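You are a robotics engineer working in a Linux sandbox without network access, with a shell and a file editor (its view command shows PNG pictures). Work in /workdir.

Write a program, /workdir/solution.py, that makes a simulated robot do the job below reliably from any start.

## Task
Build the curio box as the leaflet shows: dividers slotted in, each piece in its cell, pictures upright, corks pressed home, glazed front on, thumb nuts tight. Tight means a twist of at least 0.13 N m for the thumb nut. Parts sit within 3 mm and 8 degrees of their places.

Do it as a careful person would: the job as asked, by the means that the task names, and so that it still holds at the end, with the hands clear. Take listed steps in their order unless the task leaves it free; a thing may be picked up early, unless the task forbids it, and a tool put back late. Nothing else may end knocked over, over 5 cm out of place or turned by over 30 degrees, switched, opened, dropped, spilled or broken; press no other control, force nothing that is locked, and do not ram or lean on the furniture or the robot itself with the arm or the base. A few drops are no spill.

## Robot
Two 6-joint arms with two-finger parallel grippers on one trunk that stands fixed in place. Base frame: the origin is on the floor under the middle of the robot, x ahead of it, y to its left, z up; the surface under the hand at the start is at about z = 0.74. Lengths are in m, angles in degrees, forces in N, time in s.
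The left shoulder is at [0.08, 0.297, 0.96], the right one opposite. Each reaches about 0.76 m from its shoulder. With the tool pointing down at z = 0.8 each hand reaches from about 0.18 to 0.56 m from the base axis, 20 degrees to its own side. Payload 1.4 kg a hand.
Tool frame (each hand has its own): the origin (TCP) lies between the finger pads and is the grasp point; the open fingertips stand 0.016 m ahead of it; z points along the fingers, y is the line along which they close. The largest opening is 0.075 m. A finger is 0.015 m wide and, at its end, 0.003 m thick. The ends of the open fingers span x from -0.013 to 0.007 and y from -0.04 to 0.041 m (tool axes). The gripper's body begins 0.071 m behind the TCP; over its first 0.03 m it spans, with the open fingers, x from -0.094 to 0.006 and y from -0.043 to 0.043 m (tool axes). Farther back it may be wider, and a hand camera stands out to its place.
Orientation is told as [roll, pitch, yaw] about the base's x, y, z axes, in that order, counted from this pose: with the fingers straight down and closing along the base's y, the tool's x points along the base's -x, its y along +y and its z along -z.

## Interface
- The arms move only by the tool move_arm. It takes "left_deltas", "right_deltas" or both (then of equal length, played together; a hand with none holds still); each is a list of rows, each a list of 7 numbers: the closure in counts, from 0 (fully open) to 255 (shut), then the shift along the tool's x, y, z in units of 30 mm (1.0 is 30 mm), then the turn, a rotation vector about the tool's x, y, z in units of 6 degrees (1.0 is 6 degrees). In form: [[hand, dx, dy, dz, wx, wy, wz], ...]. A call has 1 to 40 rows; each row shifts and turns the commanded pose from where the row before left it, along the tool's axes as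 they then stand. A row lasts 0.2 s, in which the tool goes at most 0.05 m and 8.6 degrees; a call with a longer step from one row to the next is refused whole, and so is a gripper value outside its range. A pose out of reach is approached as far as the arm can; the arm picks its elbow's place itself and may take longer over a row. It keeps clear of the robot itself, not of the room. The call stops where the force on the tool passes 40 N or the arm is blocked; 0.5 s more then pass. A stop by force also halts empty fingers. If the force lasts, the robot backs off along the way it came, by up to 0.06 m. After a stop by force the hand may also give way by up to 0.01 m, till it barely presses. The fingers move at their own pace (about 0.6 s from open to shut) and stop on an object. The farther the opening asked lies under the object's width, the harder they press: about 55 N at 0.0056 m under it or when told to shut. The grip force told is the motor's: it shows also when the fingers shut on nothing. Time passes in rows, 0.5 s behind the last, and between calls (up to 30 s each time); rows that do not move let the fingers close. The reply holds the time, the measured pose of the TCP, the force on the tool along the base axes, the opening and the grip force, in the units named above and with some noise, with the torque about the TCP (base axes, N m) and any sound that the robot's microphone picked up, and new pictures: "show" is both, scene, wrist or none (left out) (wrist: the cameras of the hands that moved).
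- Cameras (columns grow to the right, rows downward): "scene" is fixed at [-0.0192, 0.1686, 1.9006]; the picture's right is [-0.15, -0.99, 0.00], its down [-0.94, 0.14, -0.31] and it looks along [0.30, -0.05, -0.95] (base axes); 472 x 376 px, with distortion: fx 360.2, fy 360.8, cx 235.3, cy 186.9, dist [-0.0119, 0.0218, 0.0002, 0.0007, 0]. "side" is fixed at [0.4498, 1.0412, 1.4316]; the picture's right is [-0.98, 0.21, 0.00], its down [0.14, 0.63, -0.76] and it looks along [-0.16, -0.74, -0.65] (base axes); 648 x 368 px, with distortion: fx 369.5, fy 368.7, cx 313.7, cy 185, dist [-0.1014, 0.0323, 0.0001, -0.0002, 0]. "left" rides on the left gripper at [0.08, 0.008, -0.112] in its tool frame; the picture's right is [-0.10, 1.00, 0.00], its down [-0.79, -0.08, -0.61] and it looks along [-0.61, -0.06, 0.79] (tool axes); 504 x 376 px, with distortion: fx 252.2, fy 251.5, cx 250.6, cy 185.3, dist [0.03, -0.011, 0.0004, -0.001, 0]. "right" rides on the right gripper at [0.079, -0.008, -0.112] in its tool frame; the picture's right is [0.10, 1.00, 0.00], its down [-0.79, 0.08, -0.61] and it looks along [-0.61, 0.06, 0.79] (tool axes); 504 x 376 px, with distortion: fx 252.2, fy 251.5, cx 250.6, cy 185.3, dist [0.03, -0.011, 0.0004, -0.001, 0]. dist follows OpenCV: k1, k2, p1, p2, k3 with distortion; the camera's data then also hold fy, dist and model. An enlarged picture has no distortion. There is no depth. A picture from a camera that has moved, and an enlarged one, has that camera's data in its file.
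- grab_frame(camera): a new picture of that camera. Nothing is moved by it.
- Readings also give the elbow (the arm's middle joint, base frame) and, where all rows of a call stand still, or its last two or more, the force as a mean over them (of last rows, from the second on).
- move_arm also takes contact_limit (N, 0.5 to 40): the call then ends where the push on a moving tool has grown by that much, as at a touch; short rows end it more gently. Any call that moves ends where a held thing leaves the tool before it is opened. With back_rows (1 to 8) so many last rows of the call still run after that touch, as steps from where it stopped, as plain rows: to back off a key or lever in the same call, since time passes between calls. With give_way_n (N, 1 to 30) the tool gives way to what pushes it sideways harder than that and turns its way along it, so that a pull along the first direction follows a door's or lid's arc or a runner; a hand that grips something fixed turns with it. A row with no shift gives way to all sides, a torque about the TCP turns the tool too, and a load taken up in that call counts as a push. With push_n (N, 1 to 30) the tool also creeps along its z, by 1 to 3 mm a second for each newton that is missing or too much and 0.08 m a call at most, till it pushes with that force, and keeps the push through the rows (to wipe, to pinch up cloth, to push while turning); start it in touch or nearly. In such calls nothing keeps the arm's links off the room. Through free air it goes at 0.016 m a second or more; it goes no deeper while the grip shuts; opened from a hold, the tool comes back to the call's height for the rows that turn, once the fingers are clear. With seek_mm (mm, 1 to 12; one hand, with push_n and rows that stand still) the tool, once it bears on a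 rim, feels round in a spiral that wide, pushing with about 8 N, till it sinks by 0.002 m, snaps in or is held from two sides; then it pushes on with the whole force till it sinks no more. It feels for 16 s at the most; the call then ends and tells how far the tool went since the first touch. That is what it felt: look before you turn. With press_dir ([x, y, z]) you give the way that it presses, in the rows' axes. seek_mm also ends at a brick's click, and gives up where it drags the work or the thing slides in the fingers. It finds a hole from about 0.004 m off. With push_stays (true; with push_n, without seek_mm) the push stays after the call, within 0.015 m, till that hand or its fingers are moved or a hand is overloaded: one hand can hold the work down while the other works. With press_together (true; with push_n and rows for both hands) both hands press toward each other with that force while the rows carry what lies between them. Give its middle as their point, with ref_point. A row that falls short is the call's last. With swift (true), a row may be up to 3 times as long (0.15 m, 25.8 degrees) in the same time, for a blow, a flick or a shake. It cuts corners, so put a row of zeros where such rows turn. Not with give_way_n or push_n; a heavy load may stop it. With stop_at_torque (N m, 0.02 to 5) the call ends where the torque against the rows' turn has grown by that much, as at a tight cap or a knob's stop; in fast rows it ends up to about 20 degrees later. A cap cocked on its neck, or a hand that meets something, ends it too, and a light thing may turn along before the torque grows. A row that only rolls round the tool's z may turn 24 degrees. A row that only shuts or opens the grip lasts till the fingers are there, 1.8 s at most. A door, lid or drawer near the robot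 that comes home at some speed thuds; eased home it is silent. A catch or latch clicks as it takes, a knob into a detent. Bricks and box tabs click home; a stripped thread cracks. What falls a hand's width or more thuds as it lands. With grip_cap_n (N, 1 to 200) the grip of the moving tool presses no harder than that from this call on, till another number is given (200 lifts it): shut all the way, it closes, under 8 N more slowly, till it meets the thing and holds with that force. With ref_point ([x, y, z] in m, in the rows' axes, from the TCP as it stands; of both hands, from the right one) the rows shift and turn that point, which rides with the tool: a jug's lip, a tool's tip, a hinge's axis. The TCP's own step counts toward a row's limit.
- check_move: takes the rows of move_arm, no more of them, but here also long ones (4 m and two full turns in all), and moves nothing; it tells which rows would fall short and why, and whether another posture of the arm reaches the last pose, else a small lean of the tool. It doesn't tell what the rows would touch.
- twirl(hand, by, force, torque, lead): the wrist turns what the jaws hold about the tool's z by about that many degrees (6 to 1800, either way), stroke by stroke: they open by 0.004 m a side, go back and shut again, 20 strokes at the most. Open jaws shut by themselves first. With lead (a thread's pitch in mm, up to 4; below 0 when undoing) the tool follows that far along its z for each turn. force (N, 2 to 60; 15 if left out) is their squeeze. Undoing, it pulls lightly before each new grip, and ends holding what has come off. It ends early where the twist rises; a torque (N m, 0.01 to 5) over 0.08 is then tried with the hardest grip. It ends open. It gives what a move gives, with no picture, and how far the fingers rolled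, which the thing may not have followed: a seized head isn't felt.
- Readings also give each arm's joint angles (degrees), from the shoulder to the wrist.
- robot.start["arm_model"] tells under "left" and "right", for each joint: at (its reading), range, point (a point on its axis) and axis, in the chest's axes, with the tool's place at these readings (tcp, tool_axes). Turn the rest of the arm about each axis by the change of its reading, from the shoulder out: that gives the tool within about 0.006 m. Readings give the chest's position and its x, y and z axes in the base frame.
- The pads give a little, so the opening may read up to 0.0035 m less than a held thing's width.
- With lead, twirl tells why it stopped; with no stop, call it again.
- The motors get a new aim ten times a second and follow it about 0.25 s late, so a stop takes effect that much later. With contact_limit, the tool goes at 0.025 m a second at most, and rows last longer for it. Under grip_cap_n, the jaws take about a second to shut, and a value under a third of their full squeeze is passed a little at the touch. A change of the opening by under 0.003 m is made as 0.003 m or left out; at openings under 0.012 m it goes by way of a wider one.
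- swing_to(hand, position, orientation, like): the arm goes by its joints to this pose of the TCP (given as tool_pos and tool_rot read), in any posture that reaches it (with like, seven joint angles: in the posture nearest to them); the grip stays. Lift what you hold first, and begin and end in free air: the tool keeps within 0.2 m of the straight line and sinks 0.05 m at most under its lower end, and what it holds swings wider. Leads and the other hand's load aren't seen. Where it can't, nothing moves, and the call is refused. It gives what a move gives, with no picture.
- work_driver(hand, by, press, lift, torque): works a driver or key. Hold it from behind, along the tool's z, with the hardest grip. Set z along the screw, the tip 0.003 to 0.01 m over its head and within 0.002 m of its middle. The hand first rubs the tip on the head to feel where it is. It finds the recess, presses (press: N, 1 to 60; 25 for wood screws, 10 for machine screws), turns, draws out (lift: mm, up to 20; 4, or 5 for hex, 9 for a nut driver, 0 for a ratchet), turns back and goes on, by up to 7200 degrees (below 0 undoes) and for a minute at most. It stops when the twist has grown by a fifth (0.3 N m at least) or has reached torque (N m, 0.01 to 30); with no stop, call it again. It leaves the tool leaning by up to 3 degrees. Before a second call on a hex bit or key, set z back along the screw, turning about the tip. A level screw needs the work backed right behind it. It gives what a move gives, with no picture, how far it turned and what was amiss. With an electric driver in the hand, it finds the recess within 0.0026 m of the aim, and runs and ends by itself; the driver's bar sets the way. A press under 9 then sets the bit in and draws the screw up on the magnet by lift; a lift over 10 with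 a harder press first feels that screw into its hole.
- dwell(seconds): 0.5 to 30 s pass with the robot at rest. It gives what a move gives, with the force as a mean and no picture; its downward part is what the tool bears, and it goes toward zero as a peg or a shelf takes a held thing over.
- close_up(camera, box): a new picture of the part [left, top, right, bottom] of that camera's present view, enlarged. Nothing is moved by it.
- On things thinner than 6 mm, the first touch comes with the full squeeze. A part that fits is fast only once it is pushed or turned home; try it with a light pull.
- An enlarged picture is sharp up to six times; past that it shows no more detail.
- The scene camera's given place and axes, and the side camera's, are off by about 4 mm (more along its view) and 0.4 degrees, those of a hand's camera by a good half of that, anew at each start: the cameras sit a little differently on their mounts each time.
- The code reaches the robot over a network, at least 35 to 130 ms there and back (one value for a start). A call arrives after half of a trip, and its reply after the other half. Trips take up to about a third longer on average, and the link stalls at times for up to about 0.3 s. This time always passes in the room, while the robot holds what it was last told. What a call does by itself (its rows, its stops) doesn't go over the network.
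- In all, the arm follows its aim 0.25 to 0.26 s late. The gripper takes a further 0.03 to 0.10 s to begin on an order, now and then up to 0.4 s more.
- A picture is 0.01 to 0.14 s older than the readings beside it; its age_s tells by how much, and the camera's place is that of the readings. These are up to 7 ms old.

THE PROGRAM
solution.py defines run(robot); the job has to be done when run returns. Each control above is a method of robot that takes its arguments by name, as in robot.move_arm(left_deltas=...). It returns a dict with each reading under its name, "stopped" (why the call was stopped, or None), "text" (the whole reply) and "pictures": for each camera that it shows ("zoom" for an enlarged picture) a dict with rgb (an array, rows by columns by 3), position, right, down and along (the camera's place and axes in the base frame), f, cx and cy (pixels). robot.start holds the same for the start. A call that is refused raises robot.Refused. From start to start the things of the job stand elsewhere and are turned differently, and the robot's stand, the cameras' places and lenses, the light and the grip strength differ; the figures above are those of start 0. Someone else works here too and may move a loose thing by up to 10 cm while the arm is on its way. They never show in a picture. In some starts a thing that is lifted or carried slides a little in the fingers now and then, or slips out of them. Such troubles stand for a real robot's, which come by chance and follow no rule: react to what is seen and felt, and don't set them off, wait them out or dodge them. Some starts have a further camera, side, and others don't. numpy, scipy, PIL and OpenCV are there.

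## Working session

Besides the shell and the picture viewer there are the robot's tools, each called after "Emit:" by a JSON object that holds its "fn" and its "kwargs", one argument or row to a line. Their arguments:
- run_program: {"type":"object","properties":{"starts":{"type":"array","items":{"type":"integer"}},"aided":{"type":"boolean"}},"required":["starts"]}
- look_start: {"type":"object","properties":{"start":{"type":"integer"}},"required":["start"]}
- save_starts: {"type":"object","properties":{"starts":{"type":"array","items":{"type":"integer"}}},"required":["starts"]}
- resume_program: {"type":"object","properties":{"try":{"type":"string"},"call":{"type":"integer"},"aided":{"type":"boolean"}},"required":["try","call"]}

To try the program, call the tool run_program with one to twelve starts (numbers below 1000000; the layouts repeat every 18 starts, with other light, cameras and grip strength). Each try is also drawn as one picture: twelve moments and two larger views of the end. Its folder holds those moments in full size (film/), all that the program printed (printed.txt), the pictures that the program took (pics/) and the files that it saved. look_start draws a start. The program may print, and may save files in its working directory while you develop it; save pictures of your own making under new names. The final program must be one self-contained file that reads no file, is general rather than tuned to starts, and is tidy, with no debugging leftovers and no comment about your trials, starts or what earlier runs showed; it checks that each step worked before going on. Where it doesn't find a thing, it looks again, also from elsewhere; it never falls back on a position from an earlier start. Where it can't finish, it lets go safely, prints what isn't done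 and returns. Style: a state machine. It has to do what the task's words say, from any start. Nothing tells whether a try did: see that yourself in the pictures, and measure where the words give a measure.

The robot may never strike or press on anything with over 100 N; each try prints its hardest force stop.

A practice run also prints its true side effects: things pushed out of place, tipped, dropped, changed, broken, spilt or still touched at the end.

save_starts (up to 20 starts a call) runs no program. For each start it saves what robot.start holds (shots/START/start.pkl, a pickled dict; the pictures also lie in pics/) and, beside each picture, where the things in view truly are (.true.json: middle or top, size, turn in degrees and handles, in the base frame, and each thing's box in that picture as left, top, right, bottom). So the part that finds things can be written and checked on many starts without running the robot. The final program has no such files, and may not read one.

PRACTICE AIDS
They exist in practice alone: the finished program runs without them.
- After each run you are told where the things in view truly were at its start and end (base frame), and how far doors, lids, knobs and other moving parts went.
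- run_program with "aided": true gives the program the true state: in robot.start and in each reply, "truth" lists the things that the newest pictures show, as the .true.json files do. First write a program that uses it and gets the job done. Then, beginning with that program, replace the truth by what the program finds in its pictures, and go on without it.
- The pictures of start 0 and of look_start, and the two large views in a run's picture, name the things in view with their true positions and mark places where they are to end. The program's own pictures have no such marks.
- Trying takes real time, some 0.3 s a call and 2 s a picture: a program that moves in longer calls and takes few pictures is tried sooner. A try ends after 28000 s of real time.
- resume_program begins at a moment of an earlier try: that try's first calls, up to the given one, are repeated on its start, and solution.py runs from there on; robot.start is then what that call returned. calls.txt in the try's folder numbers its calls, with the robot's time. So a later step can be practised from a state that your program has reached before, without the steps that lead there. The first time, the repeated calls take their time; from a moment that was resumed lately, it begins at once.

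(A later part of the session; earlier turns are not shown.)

```bash
cd /workdir; cat src/p6*.py src/p7*.py
```

```text
# ---------------------------------------------------------------------------------------------
# The parts, and ways to grip and move them

HOVER, RELEASE = 45 * MM, 7 * MM
ROUND = np.arange(24) * 15 * DEG
LEANS = np.array([20, 10, 30, 0, 40, -10, 48, -20]) * DEG
FINGERTIP = np.array([5, 0, 16]) * MM
NUT_OPENING, NUT_CAUGHT, NUT_SEATED, CORK_HOME = 32 * MM, 53.1, 48.4, 23.5


class Part:
    """One piece of the kit. `goal` is its pose in the case, `entry` the height at which it meets its seat,
    `tips` how far over its foot the fingertips stay, and `turns` the turns that leave it the same."""

    def __init__(self, name, solids, goal, entry, tips, widths, turns, bulk=None):
        self.name, self.kind, self.solids, self.bulk = name, name.split()[-1], solids, bulk or solids
        self.goal, self.entry, self.tips = at(*np.array(goal[:3]) * MM, *goal[3:]), entry * MM, tips * MM
        self.widths, self.turns = np.array(widths) * MM, turns
        self.small = self.kind not in ("divider", "front")
        self.points = np.vstack([solid.corners() for solid in self.bulk])
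        self.outline = self.points[::4] if self.small else np.vstack([solid.edges(np.ones(3))[0] for solid in solids])[::4]
        self.middle = (self.points.min(0) + self.points.max(0)) / 2
        self.pose, self.placed, self.done, self.tries = None, False, False, 0

    def width(self, grip):
        return grip[:2, 1] ** 2 @ self.widths / norm(grip[:2, 1]) ** 2

    def opening(self, grip):
        """How wide the jaws come down on it."""
        return self.width(grip) + 14 * MM * (1 + abs(grip[2, 1]))

    def around(self, pose, factor):
        return apply(pose, (self.points - self.middle) * factor + self.middle)

    def grips(self):
        """Ways to hold it: how little each is liked, the tool's pose in the part's frame as it closes, and the
        pose that it has afterwards. These differ where a banked hand takes a divider that then swings into line."""
        yaws = np.arange(4) * np.pi / 2 if self.kind == "block" else [0.0]
        shifts, banks = [0.0], [0.0]
        if self.kind == "divider":
            shifts = np.array([0, -0.25, 0.25, -0.5, 0.5, -0.72, 0.72]) * self.points[:, 0].max()
            banks = np.array([0, -14, 14, -24, 24, -34, 34, -44, 44]) * DEG
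        for yaw, lean, shift, bank in itertools.product(yaws, LEANS, shifts, banks):
            cost = ((lean - 15 * DEG) / (25 * DEG)) ** 2 + (shift / 0.04) ** 2 + 0.3 * (len(yaws) > 1 and np.cos(yaw) > 0.5)
            tips = self.tips + 4 * MM * bool(bank)
            yield (cost + (1 + (bank / (25 * DEG)) ** 2) * bool(bank),
                   grip_at(yaw, lean, tips, shift, bank), grip_at(yaw, lean, tips, shift))


def grip_at(yaw, lean, tips, shift=0.0, bank=0.0):
    """The tool over a point on the x axis, with the lowest corner of its fingertips at the height `tips`."""
    axes = pointing(yaw, lean, bank)
    height = tips + 5 * MM * np.cos(lean) + 6 * MM * abs(np.sin(lean))
    return frame(axes, np.array([shift, 0, height]) - axes[:, 2] * 11 * MM)


def kit():
    """The parts in the leaflet's order."""
    both = np.array([0, np.pi])
    parts = [Part("long divider", LONG_DIVIDER, (0, 0, FLOOR), RIM, 22, (3, 3), both)]
    parts += [Part("short divider", SHORT_DIVIDER, (x, 0, FLOOR, np.pi / 2), RIM, 22, (3, 3), both) for x in (-64, 0, 64)]
    parts += [Part(f"{name} jar", jar_model(colour), (*CELLS[f"{name} jar"], FLOOR), SEAT_TOP, 8, (28, 28), ROUND, GLASS)
              for name, colour in PIGMENT.items()]
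    parts += [Part("cork", CORK, (*CELLS[f"{name} jar"], CORK_HOME + 1.7), FLOOR + 23, 8, (23, 23), ROUND)
              for name in PIGMENT]
    parts += [Part(f"{name} reel", reel_model(colour), (*CELLS[f"{name} reel"], FLOOR), PEG_TOP, 10, (25, 25), ROUND)
              for name, colour in THREAD.items()]
    parts += [Part(f"{name} block", [slab(30, 40, 0, 26, colour, dim(colour, 0.65), step=2 * MM)],
                   (*CELLS[f"{name} block"], FLOOR), SEAT_TOP, 10, (30, 40), [0.0]) for name, colour in PAINT.items()]
    parts += [Part("glazed front", FRONT, (0, 0, RIM), STUD_TOP, 11, (20, 20), both)]
    parts += [Part("thumb nut", NUT, (x, y, NUT_CAUGHT), STUD_TOP, 4.5, (20, 20), ROUND) for x, y in STUDS]
    return parts


def strain(arm, pose, opening, terrain, rise=HOVER):
    """How awkward it is to come down to this tool pose with this opening; infinite where it can't be done."""
    q = arm.angles(pose)
    room = slack(q)
    room = min(room, slack(arm.angles(raised(pose, rise)))) if room > 3 * DEG else room
    if room < 3 * DEG:
        return np.inf
    clearance = terrain.clearance(np.vstack([apply(pose, hand_points(int(opening / MM))), arm_points(arm.side, q)]))
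    return 15 * DEG / room + 5 / clearance + 0.3 * q[5] ** 2 if clearance else np.inf


def easiest(arm, poses, opening, terrain):
    return min(((strain(arm, pose, opening, terrain), pose) for pose in poses), key=lambda option: option[0])


def stroke(arm, nut, grip, terrain):
    """The cost of screwing down a nut with this grip, the tool's pose as a stroke begins, and the stroke's angle."""
    ahead = bearing(arm.side, nut[:3, 3]) + np.arctan2(grip[0, 1], grip[1, 1])
    poses = [at(*nut[:3, 3], ahead + a * DEG) @ grip for a in range(100, -101, -10)]
    good = "".join("x" if strain(arm, pose, NUT_OPENING, terrain, 0.03) < 5.5 else " " for pose in poses)
    longest = max(good.split(" "), key=len)
    if len(longest) < 5:
        return np.inf, poses[0], 0.0
    return 60 / (len(longest) - 1) - 3, poses[good.index(longest)], (len(longest) - 1) * 10 * DEG


class Route(NamedTuple):
    """One carry: the tool's pose in the part's frame as it closes and afterwards, and its pose at the end.
    With a `stage`, the part is put down there on its way."""
    cost: float
    arm: Arm
    pinch: np.ndarray
    grip: np.ndarray
    end: np.ndarray
    stage: np.ndarray = None


class Router:
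    """Finds the easiest way to get a part from where it is to its goal."""
    EASY, DETOUR = 9.0, 4.0

    def __init__(self, arms, part, goal, terrain):
        self.part, self.terrain = part, terrain
        self.ways = [(arm, *grip) for arm in arms for grip in part.grips()]
        ends = {}
        for arm, _, _, grip in self.ways:
            if (arm, grip.tobytes()) not in ends:
                ends[arm, grip.tobytes()] = (stroke(arm, goal, grip, terrain)[:2] if part.kind == "nut"
                                             else self.reach(arm, goal, grip, part.width(grip) + RELEASE))
        self.ends = [ends[arm, grip.tobytes()] for arm, _, _, grip in self.ways]

    def reach(self, arm, pose, grip, opening=None):
        poses = [pose @ at(yaw=turn) @ grip for turn in self.part.turns]
        return easiest(arm, poses, opening or self.part.opening(grip), self.terrain)

    def picks(self, pose):
        """For each way of holding, the route that lifts the part from this pose and leads nowhere yet."""
        routes = []
        for arm, cost, pinch, grip in self.ways:
            effort, tool = self.reach(arm, pose, pinch)
            turn = inv(pose) @ tool @ inv(pinch)
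            routes.append(Route(cost + effort, arm, turn @ pinch, turn @ grip, tool))
        return routes

    def best(self, pose, stages):
        """The best route from this pose, by way of one of the `stages` if need be; None if there is none."""
        picks = self.picks(pose)
        best = min((pick._replace(cost=pick.cost + cost, end=end) for pick, (cost, end) in zip(picks, self.ends)),
                   key=lambda route: route.cost)
        firsts = sorted((pick for pick in picks if pick.cost < np.inf), key=lambda pick: pick.cost)[:4]
        lasts = sorted(((way[1] + end[0], way[0], way[3]) for way, end in zip(self.ways, self.ends)
                        if end[0] < np.inf and np.array_equal(way[2], way[3])), key=lambda last: last[0])[:4]
        for stage in stages if best.cost > self.EASY and firsts and lasts else ():
            rest = self.DETOUR + 3 * gap_xy(stage, pose) + min(
                cost + self.reach(arm, stage, grip)[0] for cost, arm, grip in lasts)
            for first in firsts:
                if first.cost + rest < best.cost:
                    cost, end = self.reach(first.arm, stage, first.grip)
                    if first.cost + cost + rest < best.cost:
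                        best = first._replace(cost=first.cost + cost + rest, end=end, stage=stage)
        return best if best.cost < np.inf else None


# ---------------------------------------------------------------------------------------------
# Finding things on the mat

BENCH = np.array([[0.12, -0.66], [0.88, 0.84]])
HALF_TURN = np.arange(18) * 10 * DEG


def tint(colour, mat=MAT):
    """How a colour differs from the mat's: two shares of hue and a lesser one of brightness."""
    r, g, b = np.moveaxis(np.log((colour + 25.0) / (np.asarray(mat) + 25.0)), -1, 0)
    return np.stack([r - g, b - g, 0.4 * (r + g + b) / 3], -1).astype(np.float32)


def mat_colour(colours):
    """Of the hues that many of these colours have, the greenest is the mat's."""
    colours = colours[colours.max(-1) > 60]
    if len(colours) < 100:
        return np.array(MAT, float)
    hues = np.clip(np.round(tint(colours)[:, :2] / 0.01), -60, 60).astype(int) + 60
    counts = cv2.GaussianBlur(np.histogram2d(*hues.T, bins=np.arange(122))[0], (0, 0), 1.5)
    modes = np.argwhere((counts == cv2.dilate(counts, np.ones((7, 7)))) & (counts > 0.2 * counts.max()))
    return np.median(colours[norm(hues - modes[modes.sum(1).argmin()]) < 4], axis=0)


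class Overview:
    """The tints that one camera sees over a part of the table, as a map in the plane of the small parts."""
    CELL, LEVEL = 1.5 * MM, TABLE_Z + 12 * MM

    def __init__(self, pictures, area, hiding=()):
        self.pictures, self.eye = pictures, pictures[0].pose[:3, 3]
        x, y = np.meshgrid(*(np.arange(low, high, self.CELL) for low, high in area.T), indexing="ij")
        self.points = np.dstack([x, y, 0 * x + self.LEVEL])
        whole = pictures[0].sample(pictures[0].pixels(self.points))
        self.seen, colour = pictures[0].inside(pictures[0].pixels(self.points)), whole.copy()
        for tile in pictures[1:]:
            pixels = tile.pixels(self.points)
            inside = tile.inside(pixels, 1) & self.seen
            if inside.sum() > 100:
                values = tile.sample(pixels)[inside]
                colour[inside] = values * np.median((whole[inside] + 1) / (values + 1), axis=0)
        self.hide(hiding)
        tints = tint(colour * MAT / mat_colour(colour[self.seen][::5]))
        plain = (self.seen & (norm(tints[..., :2]) < 0.06) & (abs(tints[..., 2]) < 0.2)).astype(np.float32)
        sums = cv2.blur(np.dstack([tints * plain[..., None], plain]), (75, 75))
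        self.tints = tints - sums[..., :3] / (sums[..., 3:] + 0.03)
        self.bare = self.seen & (norm(self.tints * [1, 1, 0.4]) < 0.07)

    def keep_to_mat(self):
        """Leaves out what lies beyond the mat's outline, and returns that outline's inside."""
        patches = cv2.findNonZero(cv2.erode(self.bare.astype(np.uint8), np.ones((13, 13))))
        mat = np.zeros(self.seen.shape, np.uint8)
        if patches is not None:
            cv2.fillConvexPoly(mat, cv2.convexHull(patches), 1)
        self.seen &= cv2.dilate(mat, np.ones((13, 13))) > 0
        return mat

    def hide(self, bodies, margin=2):
        """Leaves out what these bodies cover."""
        covered = np.zeros(self.seen.shape, np.uint8)
        for corners in (apply(pose, solid.corners()) for pose, solids in bodies for solid in solids):
            reach = (self.LEVEL - self.eye[2]) / np.minimum(corners[:, 2:] - self.eye[2], -5 * MM)
            cells = self.cell(self.eye + (corners - self.eye) * reach)
            cv2.fillConvexPoly(covered, cv2.convexHull(cells[:, ::-1].astype(np.int32)), 1)
        self.seen = self.seen & (cv2.dilate(covered, np.ones((2 * margin + 1,) * 2)) == 0)

    def cell(self, points):
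        return np.round((points[..., :2] - self.points[0, 0, :2]) / self.CELL).astype(int)

    def share(self, mask, point):
        """How much of a small patch around the point, as the camera sees it, the mask holds."""
        i, j = np.clip(self.cell(self.eye + (point - self.eye) * (self.LEVEL - self.eye[2]) / (point - self.eye)[2]),
                       4, np.subtract(mask.shape, 5))
        return mask[i - 4:i + 5, j - 4:j + 5].mean()

    def render(self, pose, solids, step):
        """The model's tints on a patch of the map, where it covers it, and the patch's first cell."""
        corners = apply(pose, np.vstack([solid.corners() for solid in solids]))
        cells = self.cell(self.eye + (corners - self.eye) * (self.LEVEL - self.eye[2]) / (corners[:, 2:] - self.eye[2]))
        first = cells.min(0) - 3 * step
        x, y = np.meshgrid(*(self.points[0, 0, k] + np.arange(first[k], cells[:, k].max() + 4 * step, step) * self.CELL
                             for k in range(2)), indexing="ij")
        rays = np.c_[x.ravel(), y.ravel(), 0 * x.ravel() + self.LEVEL] - self.eye
        colour = cast([(pose, solids)], self.eye, rays)[0].reshape(*x.shape, 3)
        cover = cv2.dilate(np.isfinite(colour[..., 0]).astype(np.float32), np.ones((5, 5)))
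        return cv2.GaussianBlur(np.nan_to_num(tint(colour)), (0, 0), 0.6), cover, first

    def match(self, pose, solids, reach, step=1):
        """Slides the model up to `reach`. Gives its best likeness to the map, up to 1, and its pose there."""
        (model, cover, first), slide = self.render(pose, solids, step), int(reach / self.CELL / step)
        rows, columns = (first[k] + np.arange(-slide, model.shape[k] + slide) * step for k in range(2))
        i, j = np.ix_(np.clip(rows, 0, self.seen.shape[0] - 1), np.clip(columns, 0, self.seen.shape[1] - 1))
        known = (self.seen[i, j] & (i == rows[:, None]) & (j == columns)).astype(np.float32)
        tints = self.tints[i, j] * known[..., None]
        if solids is LEAFLET:
            tints, model = (known * ~self.bare[i, j])[..., None], np.minimum(norm(model) / 0.1, 1)[..., None]
        common, own, other = (cv2.matchTemplate(a, b, cv2.TM_CCORR) for a, b in (
            (tints, model), (0.3 + 0.7 * known, (model**2).sum(-1)), ((tints**2).sum(-1), cover)))
        likeness = 2 * common / (own + other + 1e-6)
        best = np.array(np.unravel_index(likeness.argmax(), likeness.shape))
        return float(likeness.max()), shifted(pose, np.r_[(best - slide) * step * self.CELL, 0])

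    def best(self, poses, solids, reach, step=1):
        return max((self.match(pose, solids, reach, step) for pose in poses), key=lambda match: match[0])

    def find_large(self, solids, turns):
        """The likeness and the pose of a large thing, which may also stand the other way round."""
        middle = self.points.mean((0, 1))
        pose = self.best([on_table(*middle[:2], yaw) for yaw in turns], solids, 0.75, 4)[1]
        flips = (0, np.pi) if np.ptp(turns) > 2 else (0,)
        pose = self.best([pose @ at(yaw=flip + a * DEG) for flip in flips for a in (-4, 0, 4)], solids, 0.05, 3)[1]
        return self.best([pose @ at(yaw=a * DEG) for a in (-2, -1, 0, 1, 2)], solids, 0.012, 2)

    def find_small(self, models):
        """For each spot on the mat that is as large as a part, the likeness and the pose of each model."""
        foreign = ~self.bare & self.seen
        foreign = cv2.morphologyEx(foreign.astype(np.uint8), cv2.MORPH_CLOSE, np.ones((3, 3)))
        depth = cv2.GaussianBlur(cv2.distanceTransform(foreign, cv2.DIST_L2, 5), (0, 0), 2) * self.CELL
        spots = []
        for i, j in np.argwhere((depth > 3.5 * MM) & (depth == cv2.dilate(depth, np.ones((15, 15))))):
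            here, spot = on_table(*self.points[i, j, :2]), {}
            for name, solids in models.items():
                spot[name] = self.match(here, solids, 12 * MM)
                if "block" in name and depth[i, j] > 7 * MM and spot[name][0] > 0.4:
                    pose = self.best([spot[name][1] @ at(yaw=a) for a in ROUND[:12]], solids, 5 * MM)[1]
                    spot[name] = self.best([pose @ at(yaw=a * DEG) for a in range(-6, 7, 3)], solids, 3 * MM)
            spots.append((*max(spot.values(), key=lambda match: match[0]), spot))
        spots.sort(key=lambda spot: -spot[0])
        return [spot for k, (likeness, pose, spot) in enumerate(spots)
                if likeness > 0.55 and all(gap_xy(pose, better[1]) > 19 * MM for better in spots[:k])]


def scan(robot, whole, area):
    """The scene camera's picture, followed by close-ups that cover the area at about a pixel a millimetre."""
    x, y = np.meshgrid(*(np.arange(low, high, 0.02) for low, high in area.T))
    points = np.c_[x.ravel(), y.ravel(), 0 * x.ravel() + TABLE_Z]
    pixels = whole.pixels(points)
    pixels = pixels[whole.inside(pixels)]
    size = whole.size / np.clip(norm(points.mean(0) - whole.pose[:3, 3]) / whole.focal[0] / MM, 1, 6)
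    pictures = [whole]
    if len(pixels):
        low, span = pixels.min(0), np.ptp(pixels, axis=0)
        counts = np.maximum(np.ceil(span / (0.92 * size)), 1)
        for index in np.unique(np.minimum((pixels - low) // ((span + 1) / counts), counts - 1), axis=0):
            corner = np.clip(low + (index + 0.5) * span / counts - size / 2, 0, whole.size - size)
            pictures.append(enlarged(robot, "scene", whole, corner, corner + size))
    return pictures


def read_block(picture, pose, name):
    """Which way the drawing on a block's top lies: how well it matches at best, and the block's pose for that."""
    drawing = np.array([[float(digit) for digit in row] for row in DRAWINGS[name.split()[0]].split()], np.float32)
    drawing = cv2.resize(drawing, None, fx=2, fy=2, interpolation=cv2.INTER_CUBIC)
    x, y = np.meshgrid(np.arange(-14.5, 15) * 1.25, np.arange(18.5, -19, -1) * 1.25)
    options = []
    for turn in np.add.outer([0, 90, 180, 270], [-6, 0, 6]).ravel() * DEG:
        turned = pose @ at(yaw=turn)
        blue = picture.sample(picture.pixels(apply(turned, np.dstack([x, y, 0 * x + 26]) * MM)))[..., 2]
        likeness = cv2.matchTemplate(cv2.GaussianBlur(blue, (0, 0), 0.7), drawing, cv2.TM_CCOEFF_NORMED)
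        row, column = np.unravel_index(likeness.argmax(), likeness.shape)
        options.append((float(likeness.max()), turned @ at((column - 5) * 1.25 * MM, (5 - row) * 1.25 * MM)))
    return max(options, key=lambda option: option[0])
```

```bash
cd /workdir; cat src/p8*.py src/p9*.py
```

```text
# ---------------------------------------------------------------------------------------------
# What is known of the bench

class Bench:
    """The poses of the case, the rack, the leaflet and the parts, and the ways to measure them."""

    def __init__(self, robot):
        self.robot, self.parts = robot, kit()
        self.case = self.rack = self.leaflet = None
        self.fix, self.spaces, self.empty = np.eye(4), np.zeros((0, 3)), []

    def missing(self):
        return [part for part in self.parts if part.pose is None]

    def others(self, but=None):
        return [part for part in self.parts if part is not but and part.pose is not None]

    def bodies(self, but=None):
        return [(self.case, CASE), (self.rack, RACK)] + [(part.pose, part.bulk) for part in self.others(but)]

    def terrain(self, but=None):
        return Terrain(self.bodies(but), self.leaflet) if self.leaflet is not None else Terrain([], on_table(0.8, 0))

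    def marks(self):
        """The case with the large parts that are built in."""
        return CASE + [Posed(part.goal, solid) for part in self.parts if part.placed and not part.small
                       for solid in part.solids]

    def in_case(self, pose):
        return (np.abs((inv(self.case) @ pose)[:2, 3]) < [0.135, 0.072]).all()

    def in_rack(self, pose):
        return (np.abs((inv(self.rack) @ pose)[:2, 3]) < [0.15, 0.048]).all()

    def move_case(self, pose):
        for part in self.others() if self.case is not None else ():
            if self.in_case(part.pose):
                part.pose = pose @ inv(self.case) @ part.pose
        self.case = pose

    def move_rack(self, pose):
        if self.rack is None:
            for part, (_, (x, y)) in zip(self.parts, RACK_SLOTS):
                part.pose = pose @ at(x * MM, y * MM, 5 * MM)
        else:
            for part in self.others():
                if part.kind == "divider" and self.in_rack(part.pose):
                    part.pose = pose @ inv(self.rack) @ part.pose
        self.rack = pose

    def move_all(self, change):
        """Corrects all that the scene camera has told."""
        self.fix, self.case, self.rack, self.leaflet = (change @ pose for pose in (self.fix, self.case, self.rack, self.leaflet))
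        self.spaces = apply(change, self.spaces)
        for part in self.others():
            part.pose = change @ part.pose

    def scene(self):
        picture = Picture(self.robot.grab_frame(camera="scene")["pictures"]["scene"])
        picture.pose = self.fix @ picture.told
        return picture

    def find_case(self, whole, hiding):
        """Finds the case in the scene picture. The first time, its size also tells the camera's true height."""
        view = Overview([whole], BENCH, hiding)
        view.keep_to_mat()
        contents = [Posed(part.goal, solid) for part in self.parts if part.placed and part.small for solid in part.solids]
        likeness, pose = view.find_large(self.marks() + contents, HALF_TURN if self.case is None else [yaw_of(self.case)])
        zoom = close_up(self.robot, "scene", whole, apply(pose, block_hull((-160, 160), (-95, 95), (0, 60)).corners()))
        fit = Fit([zoom], pose, self.marks(), [TABLE, (pose, contents)],
                  [0.005, 0.005, 0.01 if self.case is None else 1e-4, 1e-3, 1e-3, 0.03], reach=12)
        note("find_case", likeness, fit.score, inv(pose) @ fit.pose, inv(pose if self.case is None else self.case) @ fit.pose)  #D
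        if likeness < 0.5 or fit.score < 0.35:
            raise Trouble("the case isn't found")
        if self.case is None:
            self.fix = levelled(fit.pose) @ inv(fit.pose)
            whole.pose = self.fix @ whole.told
        self.move_case(levelled(fit.pose))

    def survey(self, arms):
        """Finds everything that the scene camera shows."""
        whole, hiding = self.scene(), [PLATE] + [arm_body(arm) for arm in arms]
        self.find_case(whole, hiding)
        view = Overview(scan(self.robot, whole, BENCH), BENCH, hiding)
        inland = cv2.erode(view.keep_to_mat(), np.ones((31, 31)), borderValue=0) > 0
        self.spaces = view.points[::20, ::20][inland[::20, ::20]]
        view.hide([(self.case, self.marks())])
        likeness, rack = view.find_large(FULL_RACK, HALF_TURN if self.rack is None else [yaw_of(self.rack)])
        if likeness < 0.5:
            raise Trouble("the rack isn't found")
        self.move_rack(rack)
        view.hide([(rack, FULL_RACK)], 3)
        front = next(part for part in self.parts if part.kind == "front")
        if not front.placed:
            likeness, pose = view.find_large(FRONT, HALF_TURN)
            front.pose = pose if likeness > 0.5 else None
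            view.hide([(pose, FRONT_PANE)] * (likeness > 0.5), 3)
        if self.leaflet is None:
            self.leaflet = view.find_large(LEAFLET, [0.0])[1]
        view.hide([(self.leaflet, LEAFLET)], 3)
        self.assign(view, [part for part in self.parts if part.small and not part.placed])

    def assign(self, view, parts):
        """Shares out the spots in a view among these parts. A part whose place is hidden stays where it was."""
        spots = [spot for spot in view.find_small({part.name: part.solids for part in parts})
                 if all(gap_xy(pose, max(spot.values(), key=lambda match: match[0])[1]) > 0.012 for pose in self.empty)]
        scores = np.full((len(parts), len(spots) + len(parts)), 0.58)
        for row, part in zip(scores, parts):
            row[:len(spots)] = [likeness + 0.06 * (part.pose is not None and gap_xy(part.pose, pose) < 0.02)
                                for likeness, pose in (spot[part.name] for spot in spots)]
        for part, column in zip(parts, linear_sum_assignment(scores, maximize=True)[1]):
            if column < len(spots):
                part.pose = spots[column][part.name][1]
                if part.kind == "block":
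                    picture = min(view.pictures[1:] or view.pictures,
                                  key=lambda tile: np.abs(tile.pixels(part.pose[:3, 3]) / tile.size - 0.5).max())
                    part.pose = read_block(picture, part.pose, part.name)[1]
            elif part.pose is not None and view.share(view.seen, apply(part.pose, part.middle)) > 0.7:
                part.pose = None
        note("assign", len(spots), [p.name for p in parts if p.pose is None], np.sort(scores.max(1))[:3])  #D

    def disturbed(self):
        """Whether the scene picture shows bare mat where something should be."""
        view = Overview([self.scene()], BENCH)
        points = [apply(part.pose, part.middle) for part in self.others() if part.small]
        points += [apply(self.case, [x, y, 0.02]) for x in (-0.12, 0.12) for y in (-0.055, 0.055)]
        points += [apply(self.rack, [x, y, 0.012]) for x in (-0.135, 0.135) for y in (-0.03, 0.03)]
        points += [apply(part.pose, [x, y, 0.006]) for part in self.others() if part.kind == "front"
                   for x in (-0.133, 0.133) for y in (-0.07, 0.07)]
        shares = [view.share(view.bare, point) for point in points]
        if max(shares) > 0.4: note("disturbed", max(shares), points[int(np.argmax(shares))] / MM)  #D
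        return max(shares) > 0.65

    def sight(self, arm, hiding=()):
        """A picture of the hand's camera and the tool's pose, both set right by the case that the picture shows."""
        picture = arm.picture()
        scenery = [TABLE, arm.hand(), *hiding] + [(part.pose, part.bulk) for part in self.parts if part.placed and part.small]
        best = None
        for reach in (9, 26):
            fit = Fit([picture], self.case, self.marks(), scenery, np.array([0.004] * 3 + [0.01] * 3) * reach / 9,
                      axes=arm.pose, reach=reach, rounds=(4, 3, 2, 2))
            best = fit if best is None or fit.score > best.score + 0.05 else best
            if best.score > 0.55:
                break
        self.score = best.score, best.count  #D
        if best.score < 0.45: keep("sight", picture, best, scenery)  #D
        if best.score < 0.3:
            raise Trouble("the hand's camera doesn't show the case where it was")
        fix = self.case @ inv(best.pose)
        picture.pose = fix @ picture.pose
        return picture, fix @ arm.pose

    def follow_case(self, arm, tool, share=1.0):
        """Moves the case toward where the arm's readings put it, given the tool's pose from a sight."""
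        self.move_case(blend(self.case, levelled(frame(self.case[:3, :3], (arm.pose @ inv(tool) @ self.case)[:3, 3])), share))

    def close_fit(self, arm, picture, tool, part, pose, sigma, axes=None, scenery=(), depths=(-4, -2, 2, 4)):
        """Fits a small part to a close-up. `sigma` holds in the tool's axes unless others are given."""
        zoom = close_up(self.robot, arm.side, picture, part.around(pose, 1.3))
        middle, scenery = apply(pose, part.middle), [arm.hand(tool, 1.0), *scenery]
        variants = [shifted(pose, unit(middle - zoom.pose[:3, 3]) * depth * MM) for depth in depths]
        fit = Fit([zoom], pose, part.bulk, scenery, sigma, axes=frame(tool[:3, :3] if axes is None else axes, middle),
                  reach=24, blind=True, rounds=(5, 4, 3, 2), variants=variants)
        keep("close", zoom, fit, scenery, fit.score < 0.5)  #D
        return fit

    def locate(self, arm, part):
        """Measures a part under the hand. Returns the part that it turns out to be, or None where there is none."""
        picture = arm.picture()
        if part.small:
            view = Overview([picture], part.pose[:2, 3] + np.array([[-0.09], [0.09]]), [arm.hand()])
            rivals = [rival for rival in self.parts if rival.kind == part.kind and not rival.placed]
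            matches = {rival: view.match(part.pose, rival.solids, 0.016) for rival in [part] + rivals}
            note("  locate", part.name, {r.name: m[0] for r, m in matches.items()}, inv(part.pose) @ matches[part][1])  #D
            if matches[part][0] < 0.6: keep("locate", picture)  #D
            if max(likeness for likeness, _ in matches.values()) < 0.5:
                return None
            if part.kind == "block":
                zoom = close_up(self.robot, arm.side, picture, part.around(matches[part][1], 1.6))
                matches = {rival: read_block(zoom, matches[part][1], rival.name) for rival in rivals}
                note("  read", {r.name: m[0] for r, m in matches.items()}, inv(part.pose) @ matches[part][1])  #D
            found = max(matches, key=lambda rival: matches[rival][0] + 0.03 * (rival is part))
            part.pose, found.pose = found.pose, matches[found][1]
            part = found
        elif part.kind == "divider" and self.in_rack(part.pose):
            stock = [Posed(inv(self.rack) @ other.pose, solid) for other in self.others()
                     if other.kind == "divider" and self.in_rack(other.pose) for solid in other.solids]
            fit = Fit([picture], self.rack, RACK + stock, [TABLE, arm.hand()], [0.008, 0.008, 0.001, 0.002, 0.002, 0.03], reach=16)
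            note("  rack", fit.score, fit.count, inv(self.rack) @ fit.pose)  #D
            keep("rack", picture, fit, [TABLE, arm.hand()], fit.score < 0.6)  #D
            if fit.score < 0.35:
                return None
            self.move_rack(fit.pose)
        yaw = 1e-4 if part.turns is ROUND else 0.03
        scenery = [TABLE, arm.hand()] + self.bodies(part)
        fit = Fit([picture], part.pose, part.solids, scenery,
                  [0.002 if part.kind == "divider" else 0.006, 0.006, 0.001, 0.002, 0.002, yaw], reach=16 if part.kind == "front" else 6)
        note("  hover", fit.score, fit.count, inv(part.pose) @ fit.pose)  #D
        keep("hover", picture, fit, scenery, fit.score < 0.5)  #D
        if fit.score > 0.4:
            part.pose = fit.pose
        elif not part.small:
            return None
        if part.small:
            fit = self.close_fit(arm, picture, arm.pose, part, part.pose, [0.003] * 3 + [0.002, 0.002, yaw], np.eye(3))
            note("  close", fit.score, fit.count, inv(part.pose) @ fit.pose)  #D
            if fit.score > 0.5:
                part.pose = fit.pose
        return part

    def offset(self, arm, part):
        """How far, at most, the hand's camera shows a part to be from its place; infinite where it doesn't show it."""
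        picture, tool = self.sight(arm)
        goal = self.case @ part.goal
        if part.small:
            fit = self.close_fit(arm, picture, tool, part, goal, [0.002] * 3 + [0.02, 0.02, 0.02 if part.kind == "block" else 1e-4],
                                 np.eye(3), self.bodies(part), ())
        else:
            scenery = [TABLE, arm.hand(tool)] + self.bodies(part)
            fit = Fit([picture], goal, part.solids, scenery, [0.001, 0.001, 0.003, 0.01, 0.02, 0.005], reach=5)
            keep("check", picture, fit, scenery, fit.score < 0.5)  #D
        note("  offset", fit.score, fit.count, inv(goal) @ fit.pose, self.score)  #D
        return norm(apply(fit.pose, part.points) - apply(goal, part.points)).max() if fit.score > 0.3 else np.inf

    def stages(self, part):
        """Places to put a part down on its way: free slots for a short divider, free spots on the mat for a small part."""
        if part.name == "short divider":
            return [self.case @ twin.goal for twin in self.parts if twin.name == part.name and twin is not part
                    and not any(gap_xy(other.pose, self.case @ twin.goal) < 0.01 for other in self.others() if other.name == part.name)]
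        terrain, spots = self.terrain(), []
        disc = np.array([[r * np.cos(a), r * np.sin(a), 0.002] for r in (0.008, 0.02, 0.032) for a in ROUND])
        for x, y, _ in sorted(self.spaces, key=lambda space: norm(space[:2] - [0.33, 0])) if part.small else ():
            if len(spots) < 20 and terrain.clearance(apply(on_table(x, y), disc), 7):
                spots.append(on_table(x, y))
        return [spot @ at(yaw=yaw) for spot in spots for yaw in (ROUND[::2] if part.kind == "block" else [0])]


# ---------------------------------------------------------------------------------------------
# Feeding a held part into its place

class Insertion:
    """Guides a held part by sight. Poses called `relative` are told from the part's goal.

    For a large part, the other arm is the `helper`: its camera shows from the side how the part hangs in the fingers.
    """

    def __init__(self, bench, arm, helper, part, held, goal):
        self.bench, self.arm, self.helper, self.part, self.held, self.goal = bench, arm, helper, part, held, goal
        self.depth, self.bias, self.tool = part.entry - part.goal[2, 3], np.zeros(6), arm.pose

    def tool_at(self, relative):
        return self.goal @ relative @ inv(self.held)

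    def helper_pose(self, terrain):
        """The pose from which the other hand has the best view of the part, clear of the working arm."""
        arm, helper, part = self.arm, self.helper, self.part
        busy = cKDTree(np.vstack([body_points(arm, arm.angles(self.tool_at(at(z=z)))) for z in (0, 0.04, 0.09)]))
        marks = apply(raised(self.goal, self.depth), part.outline[::1 + len(part.outline) // 60])
        holder = (self.tool_at(at(z=self.depth)), arm.hand()[1] + [WRIST, CAMERA])
        face = self.goal[:3, 1] if part.kind == "divider" else UP
        options = []
        for yaw, lean, distance, row in itertools.product(np.arange(0, 131, 15) * np.sign(SHOULDER[arm.side][1]),
                                                          (0, 12, 24, 36, 48), (0.29, 0.33, 0.38), (-0.15, -0.36)):
            pose = looking_at(helper, marks.mean(0), pointing(yaw * DEG, lean * DEG), distance, row)
            q, camera = helper.angles(pose), pose @ helper.calibration.mounts[helper.side]
            if slack(q) < 6 * DEG or camera[0, 3] < 0.15:
                continue
            body = body_points(helper, q)
            if terrain.clearance(body - UP * 0.02, 12) and busy.query(body[::3])[0].min() > 0.055:
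                local, rays = apply(inv(camera), marks), marks - camera[:3, 3]
                seen = np.mean((np.abs(local[:, :2] / local[:, 2:]) < [0.93, 0.7]).all(1)
                               & (cast([holder, helper.hand(pose)], camera[:3, 3], rays)[1] > 1))
                options.append((seen**2 * min(abs(unit(rays.mean(0)) @ face), 0.55) / distance**0.5, pose))
        note("helper", len(options), max([o[0] for o in options] + [0]))  #D
        return max(options, key=lambda option: option[0])[1] if options else None

    def look(self, wide=False):
        """The part's relative pose."""
        picture, self.tool = self.bench.sight(self.arm, [(self.arm.pose @ self.held, self.part.bulk)])
        if not self.part.small:
            self.fit_large(picture, wide)
        elif wide:
            pose = self.tool @ self.held
            fit = self.bench.close_fit(self.arm, picture, self.tool, self.part, pose, [0.002, 0.0005, 0.002, 0.01, 0.03, 0.01])
            note("  in hand", fit.score, inv(self.tool) @ fit.pose @ inv(self.held))  #D
            if fit.score > 0.6 and np.abs(apply(fit.pose, self.part.points) - apply(pose, self.part.points)).max() > 1.2 * MM:
                self.held = inv(self.tool) @ fit.pose
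        relative = inv(self.goal) @ self.tool @ self.held
        note("  look", relative, self.bench.score, self.arm.force)  #D
        return relative

    def fit_large(self, picture, wide):
        """Measures how a large part hangs in the fingers."""
        bench, part, tool = self.bench, self.part, self.tool
        pictures, holder = [picture], (tool, self.arm.hand()[1] + [CAMERA])
        scenery = [TABLE, (bench.case, bench.marks()), holder]
        if self.helper:
            side, stand = bench.sight(self.helper, [holder, (tool @ self.held, part.bulk)])
            pictures.insert(0, close_up(bench.robot, self.helper.side, side, part.around(tool @ self.held, [1.1, 1.1, 1.4])))
            scenery.append(self.helper.hand(stand))
        variants = [tool @ frame(rot_y(a * DEG)) @ self.held for a in (-12, -9, -6, -4, -2, 2, 4, 6, 9, 12)]
        fit = Fit(pictures, tool @ self.held, part.solids, scenery, [0.004, 0.001, 0.004, 0.01, 0.05, 0.005], axes=tool,
                  reach=14 if wide else 0, rounds=(6, 4, 3, 2, 2), blind=part.kind == "divider", variants=variants)
        note("  large", fit.score, fit.count, inv(tool) @ fit.pose @ inv(self.held))  #D
        if wide or fit.score < 0.5: keep("large", pictures[0], fit, scenery)  #D
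        if fit.score > 0.4:
            self.held = inv(tool) @ fit.pose

    def align(self, wanted, probes, tolerance):
        """Comes down again and again, learning the arm's error, till the probes are where `wanted` puts them."""
        self.arm.line(raised(self.tool_at(wanted), 0.009))
        for gain in (1.0, 0.8, 0.6, 0.5, 0.5, 0.4, 0.4, 0.4):
            self.arm.come_down(self.tool_at(wanted), self.bias)
            reached = self.look()
            if (np.abs(apply(reached, probes) - apply(wanted, probes)) < np.multiply(tolerance, MM)).all():
                break
            self.bias += (self.arm.angles(self.tool_at(wanted)) - self.arm.angles(self.tool)) * gain

    def command(self, poses):
        self.arm.send([self.arm.biased(self.tool_at(relative), self.bias) for relative in poses])

    def drop_in(self):
        """Lowers the part straight into its seat, feeling round where it bears on the rim. Tells whether it is in."""
        arm, kind = self.arm, self.part.kind
        probes = np.array([(x, y, 0) for x, y in {"front": STUDS, "block": [(-15, -20), (15, 20)]}.get(kind, [(0, 0)])]) * MM
        self.align(at(z=self.depth + 3 * MM), probes, (0.45, 0.45, 2) if len(probes) == 1 else (0.65, 0.65, 2.5))
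        arm.sink(8 * MM)
        for radius in (2, 3.2, 4.5, None):
            if apply(self.look(), probes)[:, 2].max() < max(self.depth - 2 * MM, self.depth / 2):
                break
            if radius is None:
                return False
            arm.wiggle(radius * MM)
        arm.sink(self.depth, 4)
        for _ in range(3):
            arm.wiggle(2 * MM, 1)
            if apply(self.look(), probes)[:, 2].max() < 1.5 * MM + 0.5 * MM * (kind == "front"):
                return True
            arm.sink(3 * MM)
        return False

    def slot_in(self):
        """Feeds a divider in, first the end near the hand, then the other one. Tells whether it is down."""
        grip, half = inv(self.held), self.part.points[:, 0].max()
        end = np.sign(grip[0, 3] if abs(grip[0, 3]) > 0.012 else grip[0, 0])
        ends = np.array([[end * half, 0, 0], [-end * half, 0, 0]])

        def posed(back, aside, height, rise, swing=0.0):
            """The near end drawn back, aside and over the rim; the far end higher and swung aside (all in mm)."""
            turn = rot_z(-end * swing * MM / 2 / half) @ rot_y(end * rise * MM / 2 / half)
            return at(end * (half - back * MM), aside * MM, self.depth + height * MM) @ frame(turn) @ at(-end * half)

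        def heights():
            return (apply(self.look(), ends)[:, 2] - self.depth) / MM

        def to_and_fro(amount):
            return amount * np.array([1, 1, -1, -1, 1, 1, -1, -1, 0])

        self.align(posed(1, 0, 3, 7), ends, [(0.9, 0.35, 2), (3, 0.9, 3)])
        self.command([posed(1, 0, height, 7) for height in (0, -2, -4)])
        for amount in (3, 4.5, 6, None):
            if heights()[0] < -1.5:
                break
            if amount is None:
                return False
            self.command([posed(1, aside, -4, 7) for aside in to_and_fro(amount)])
        self.command([posed(back, 0, -5, rise) for back, rise in ((-2, 7), (-3, 5), (-3, 2), (-3, 0), (-3, -2))])
        for amount in (4, 7, 10, 13, None):
            now = heights()
            if now[1] < -1.5:
                break
            if amount is None:
                return False
            self.command([posed(-3, 0, -5, -2, swing) for swing in to_and_fro(amount)])
        for _ in range(8):
            self.command([posed(0, 0, height, 0) for height in np.linspace(now.mean(), now.mean() - 12, 4)[1:]])
            before, now = now, heights()
            if now.mean() > before.mean() - 2:
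                if now.max() < 4 - self.depth / MM:
                    return True
                self.arm.wiggle(2 * MM)
        return False
```

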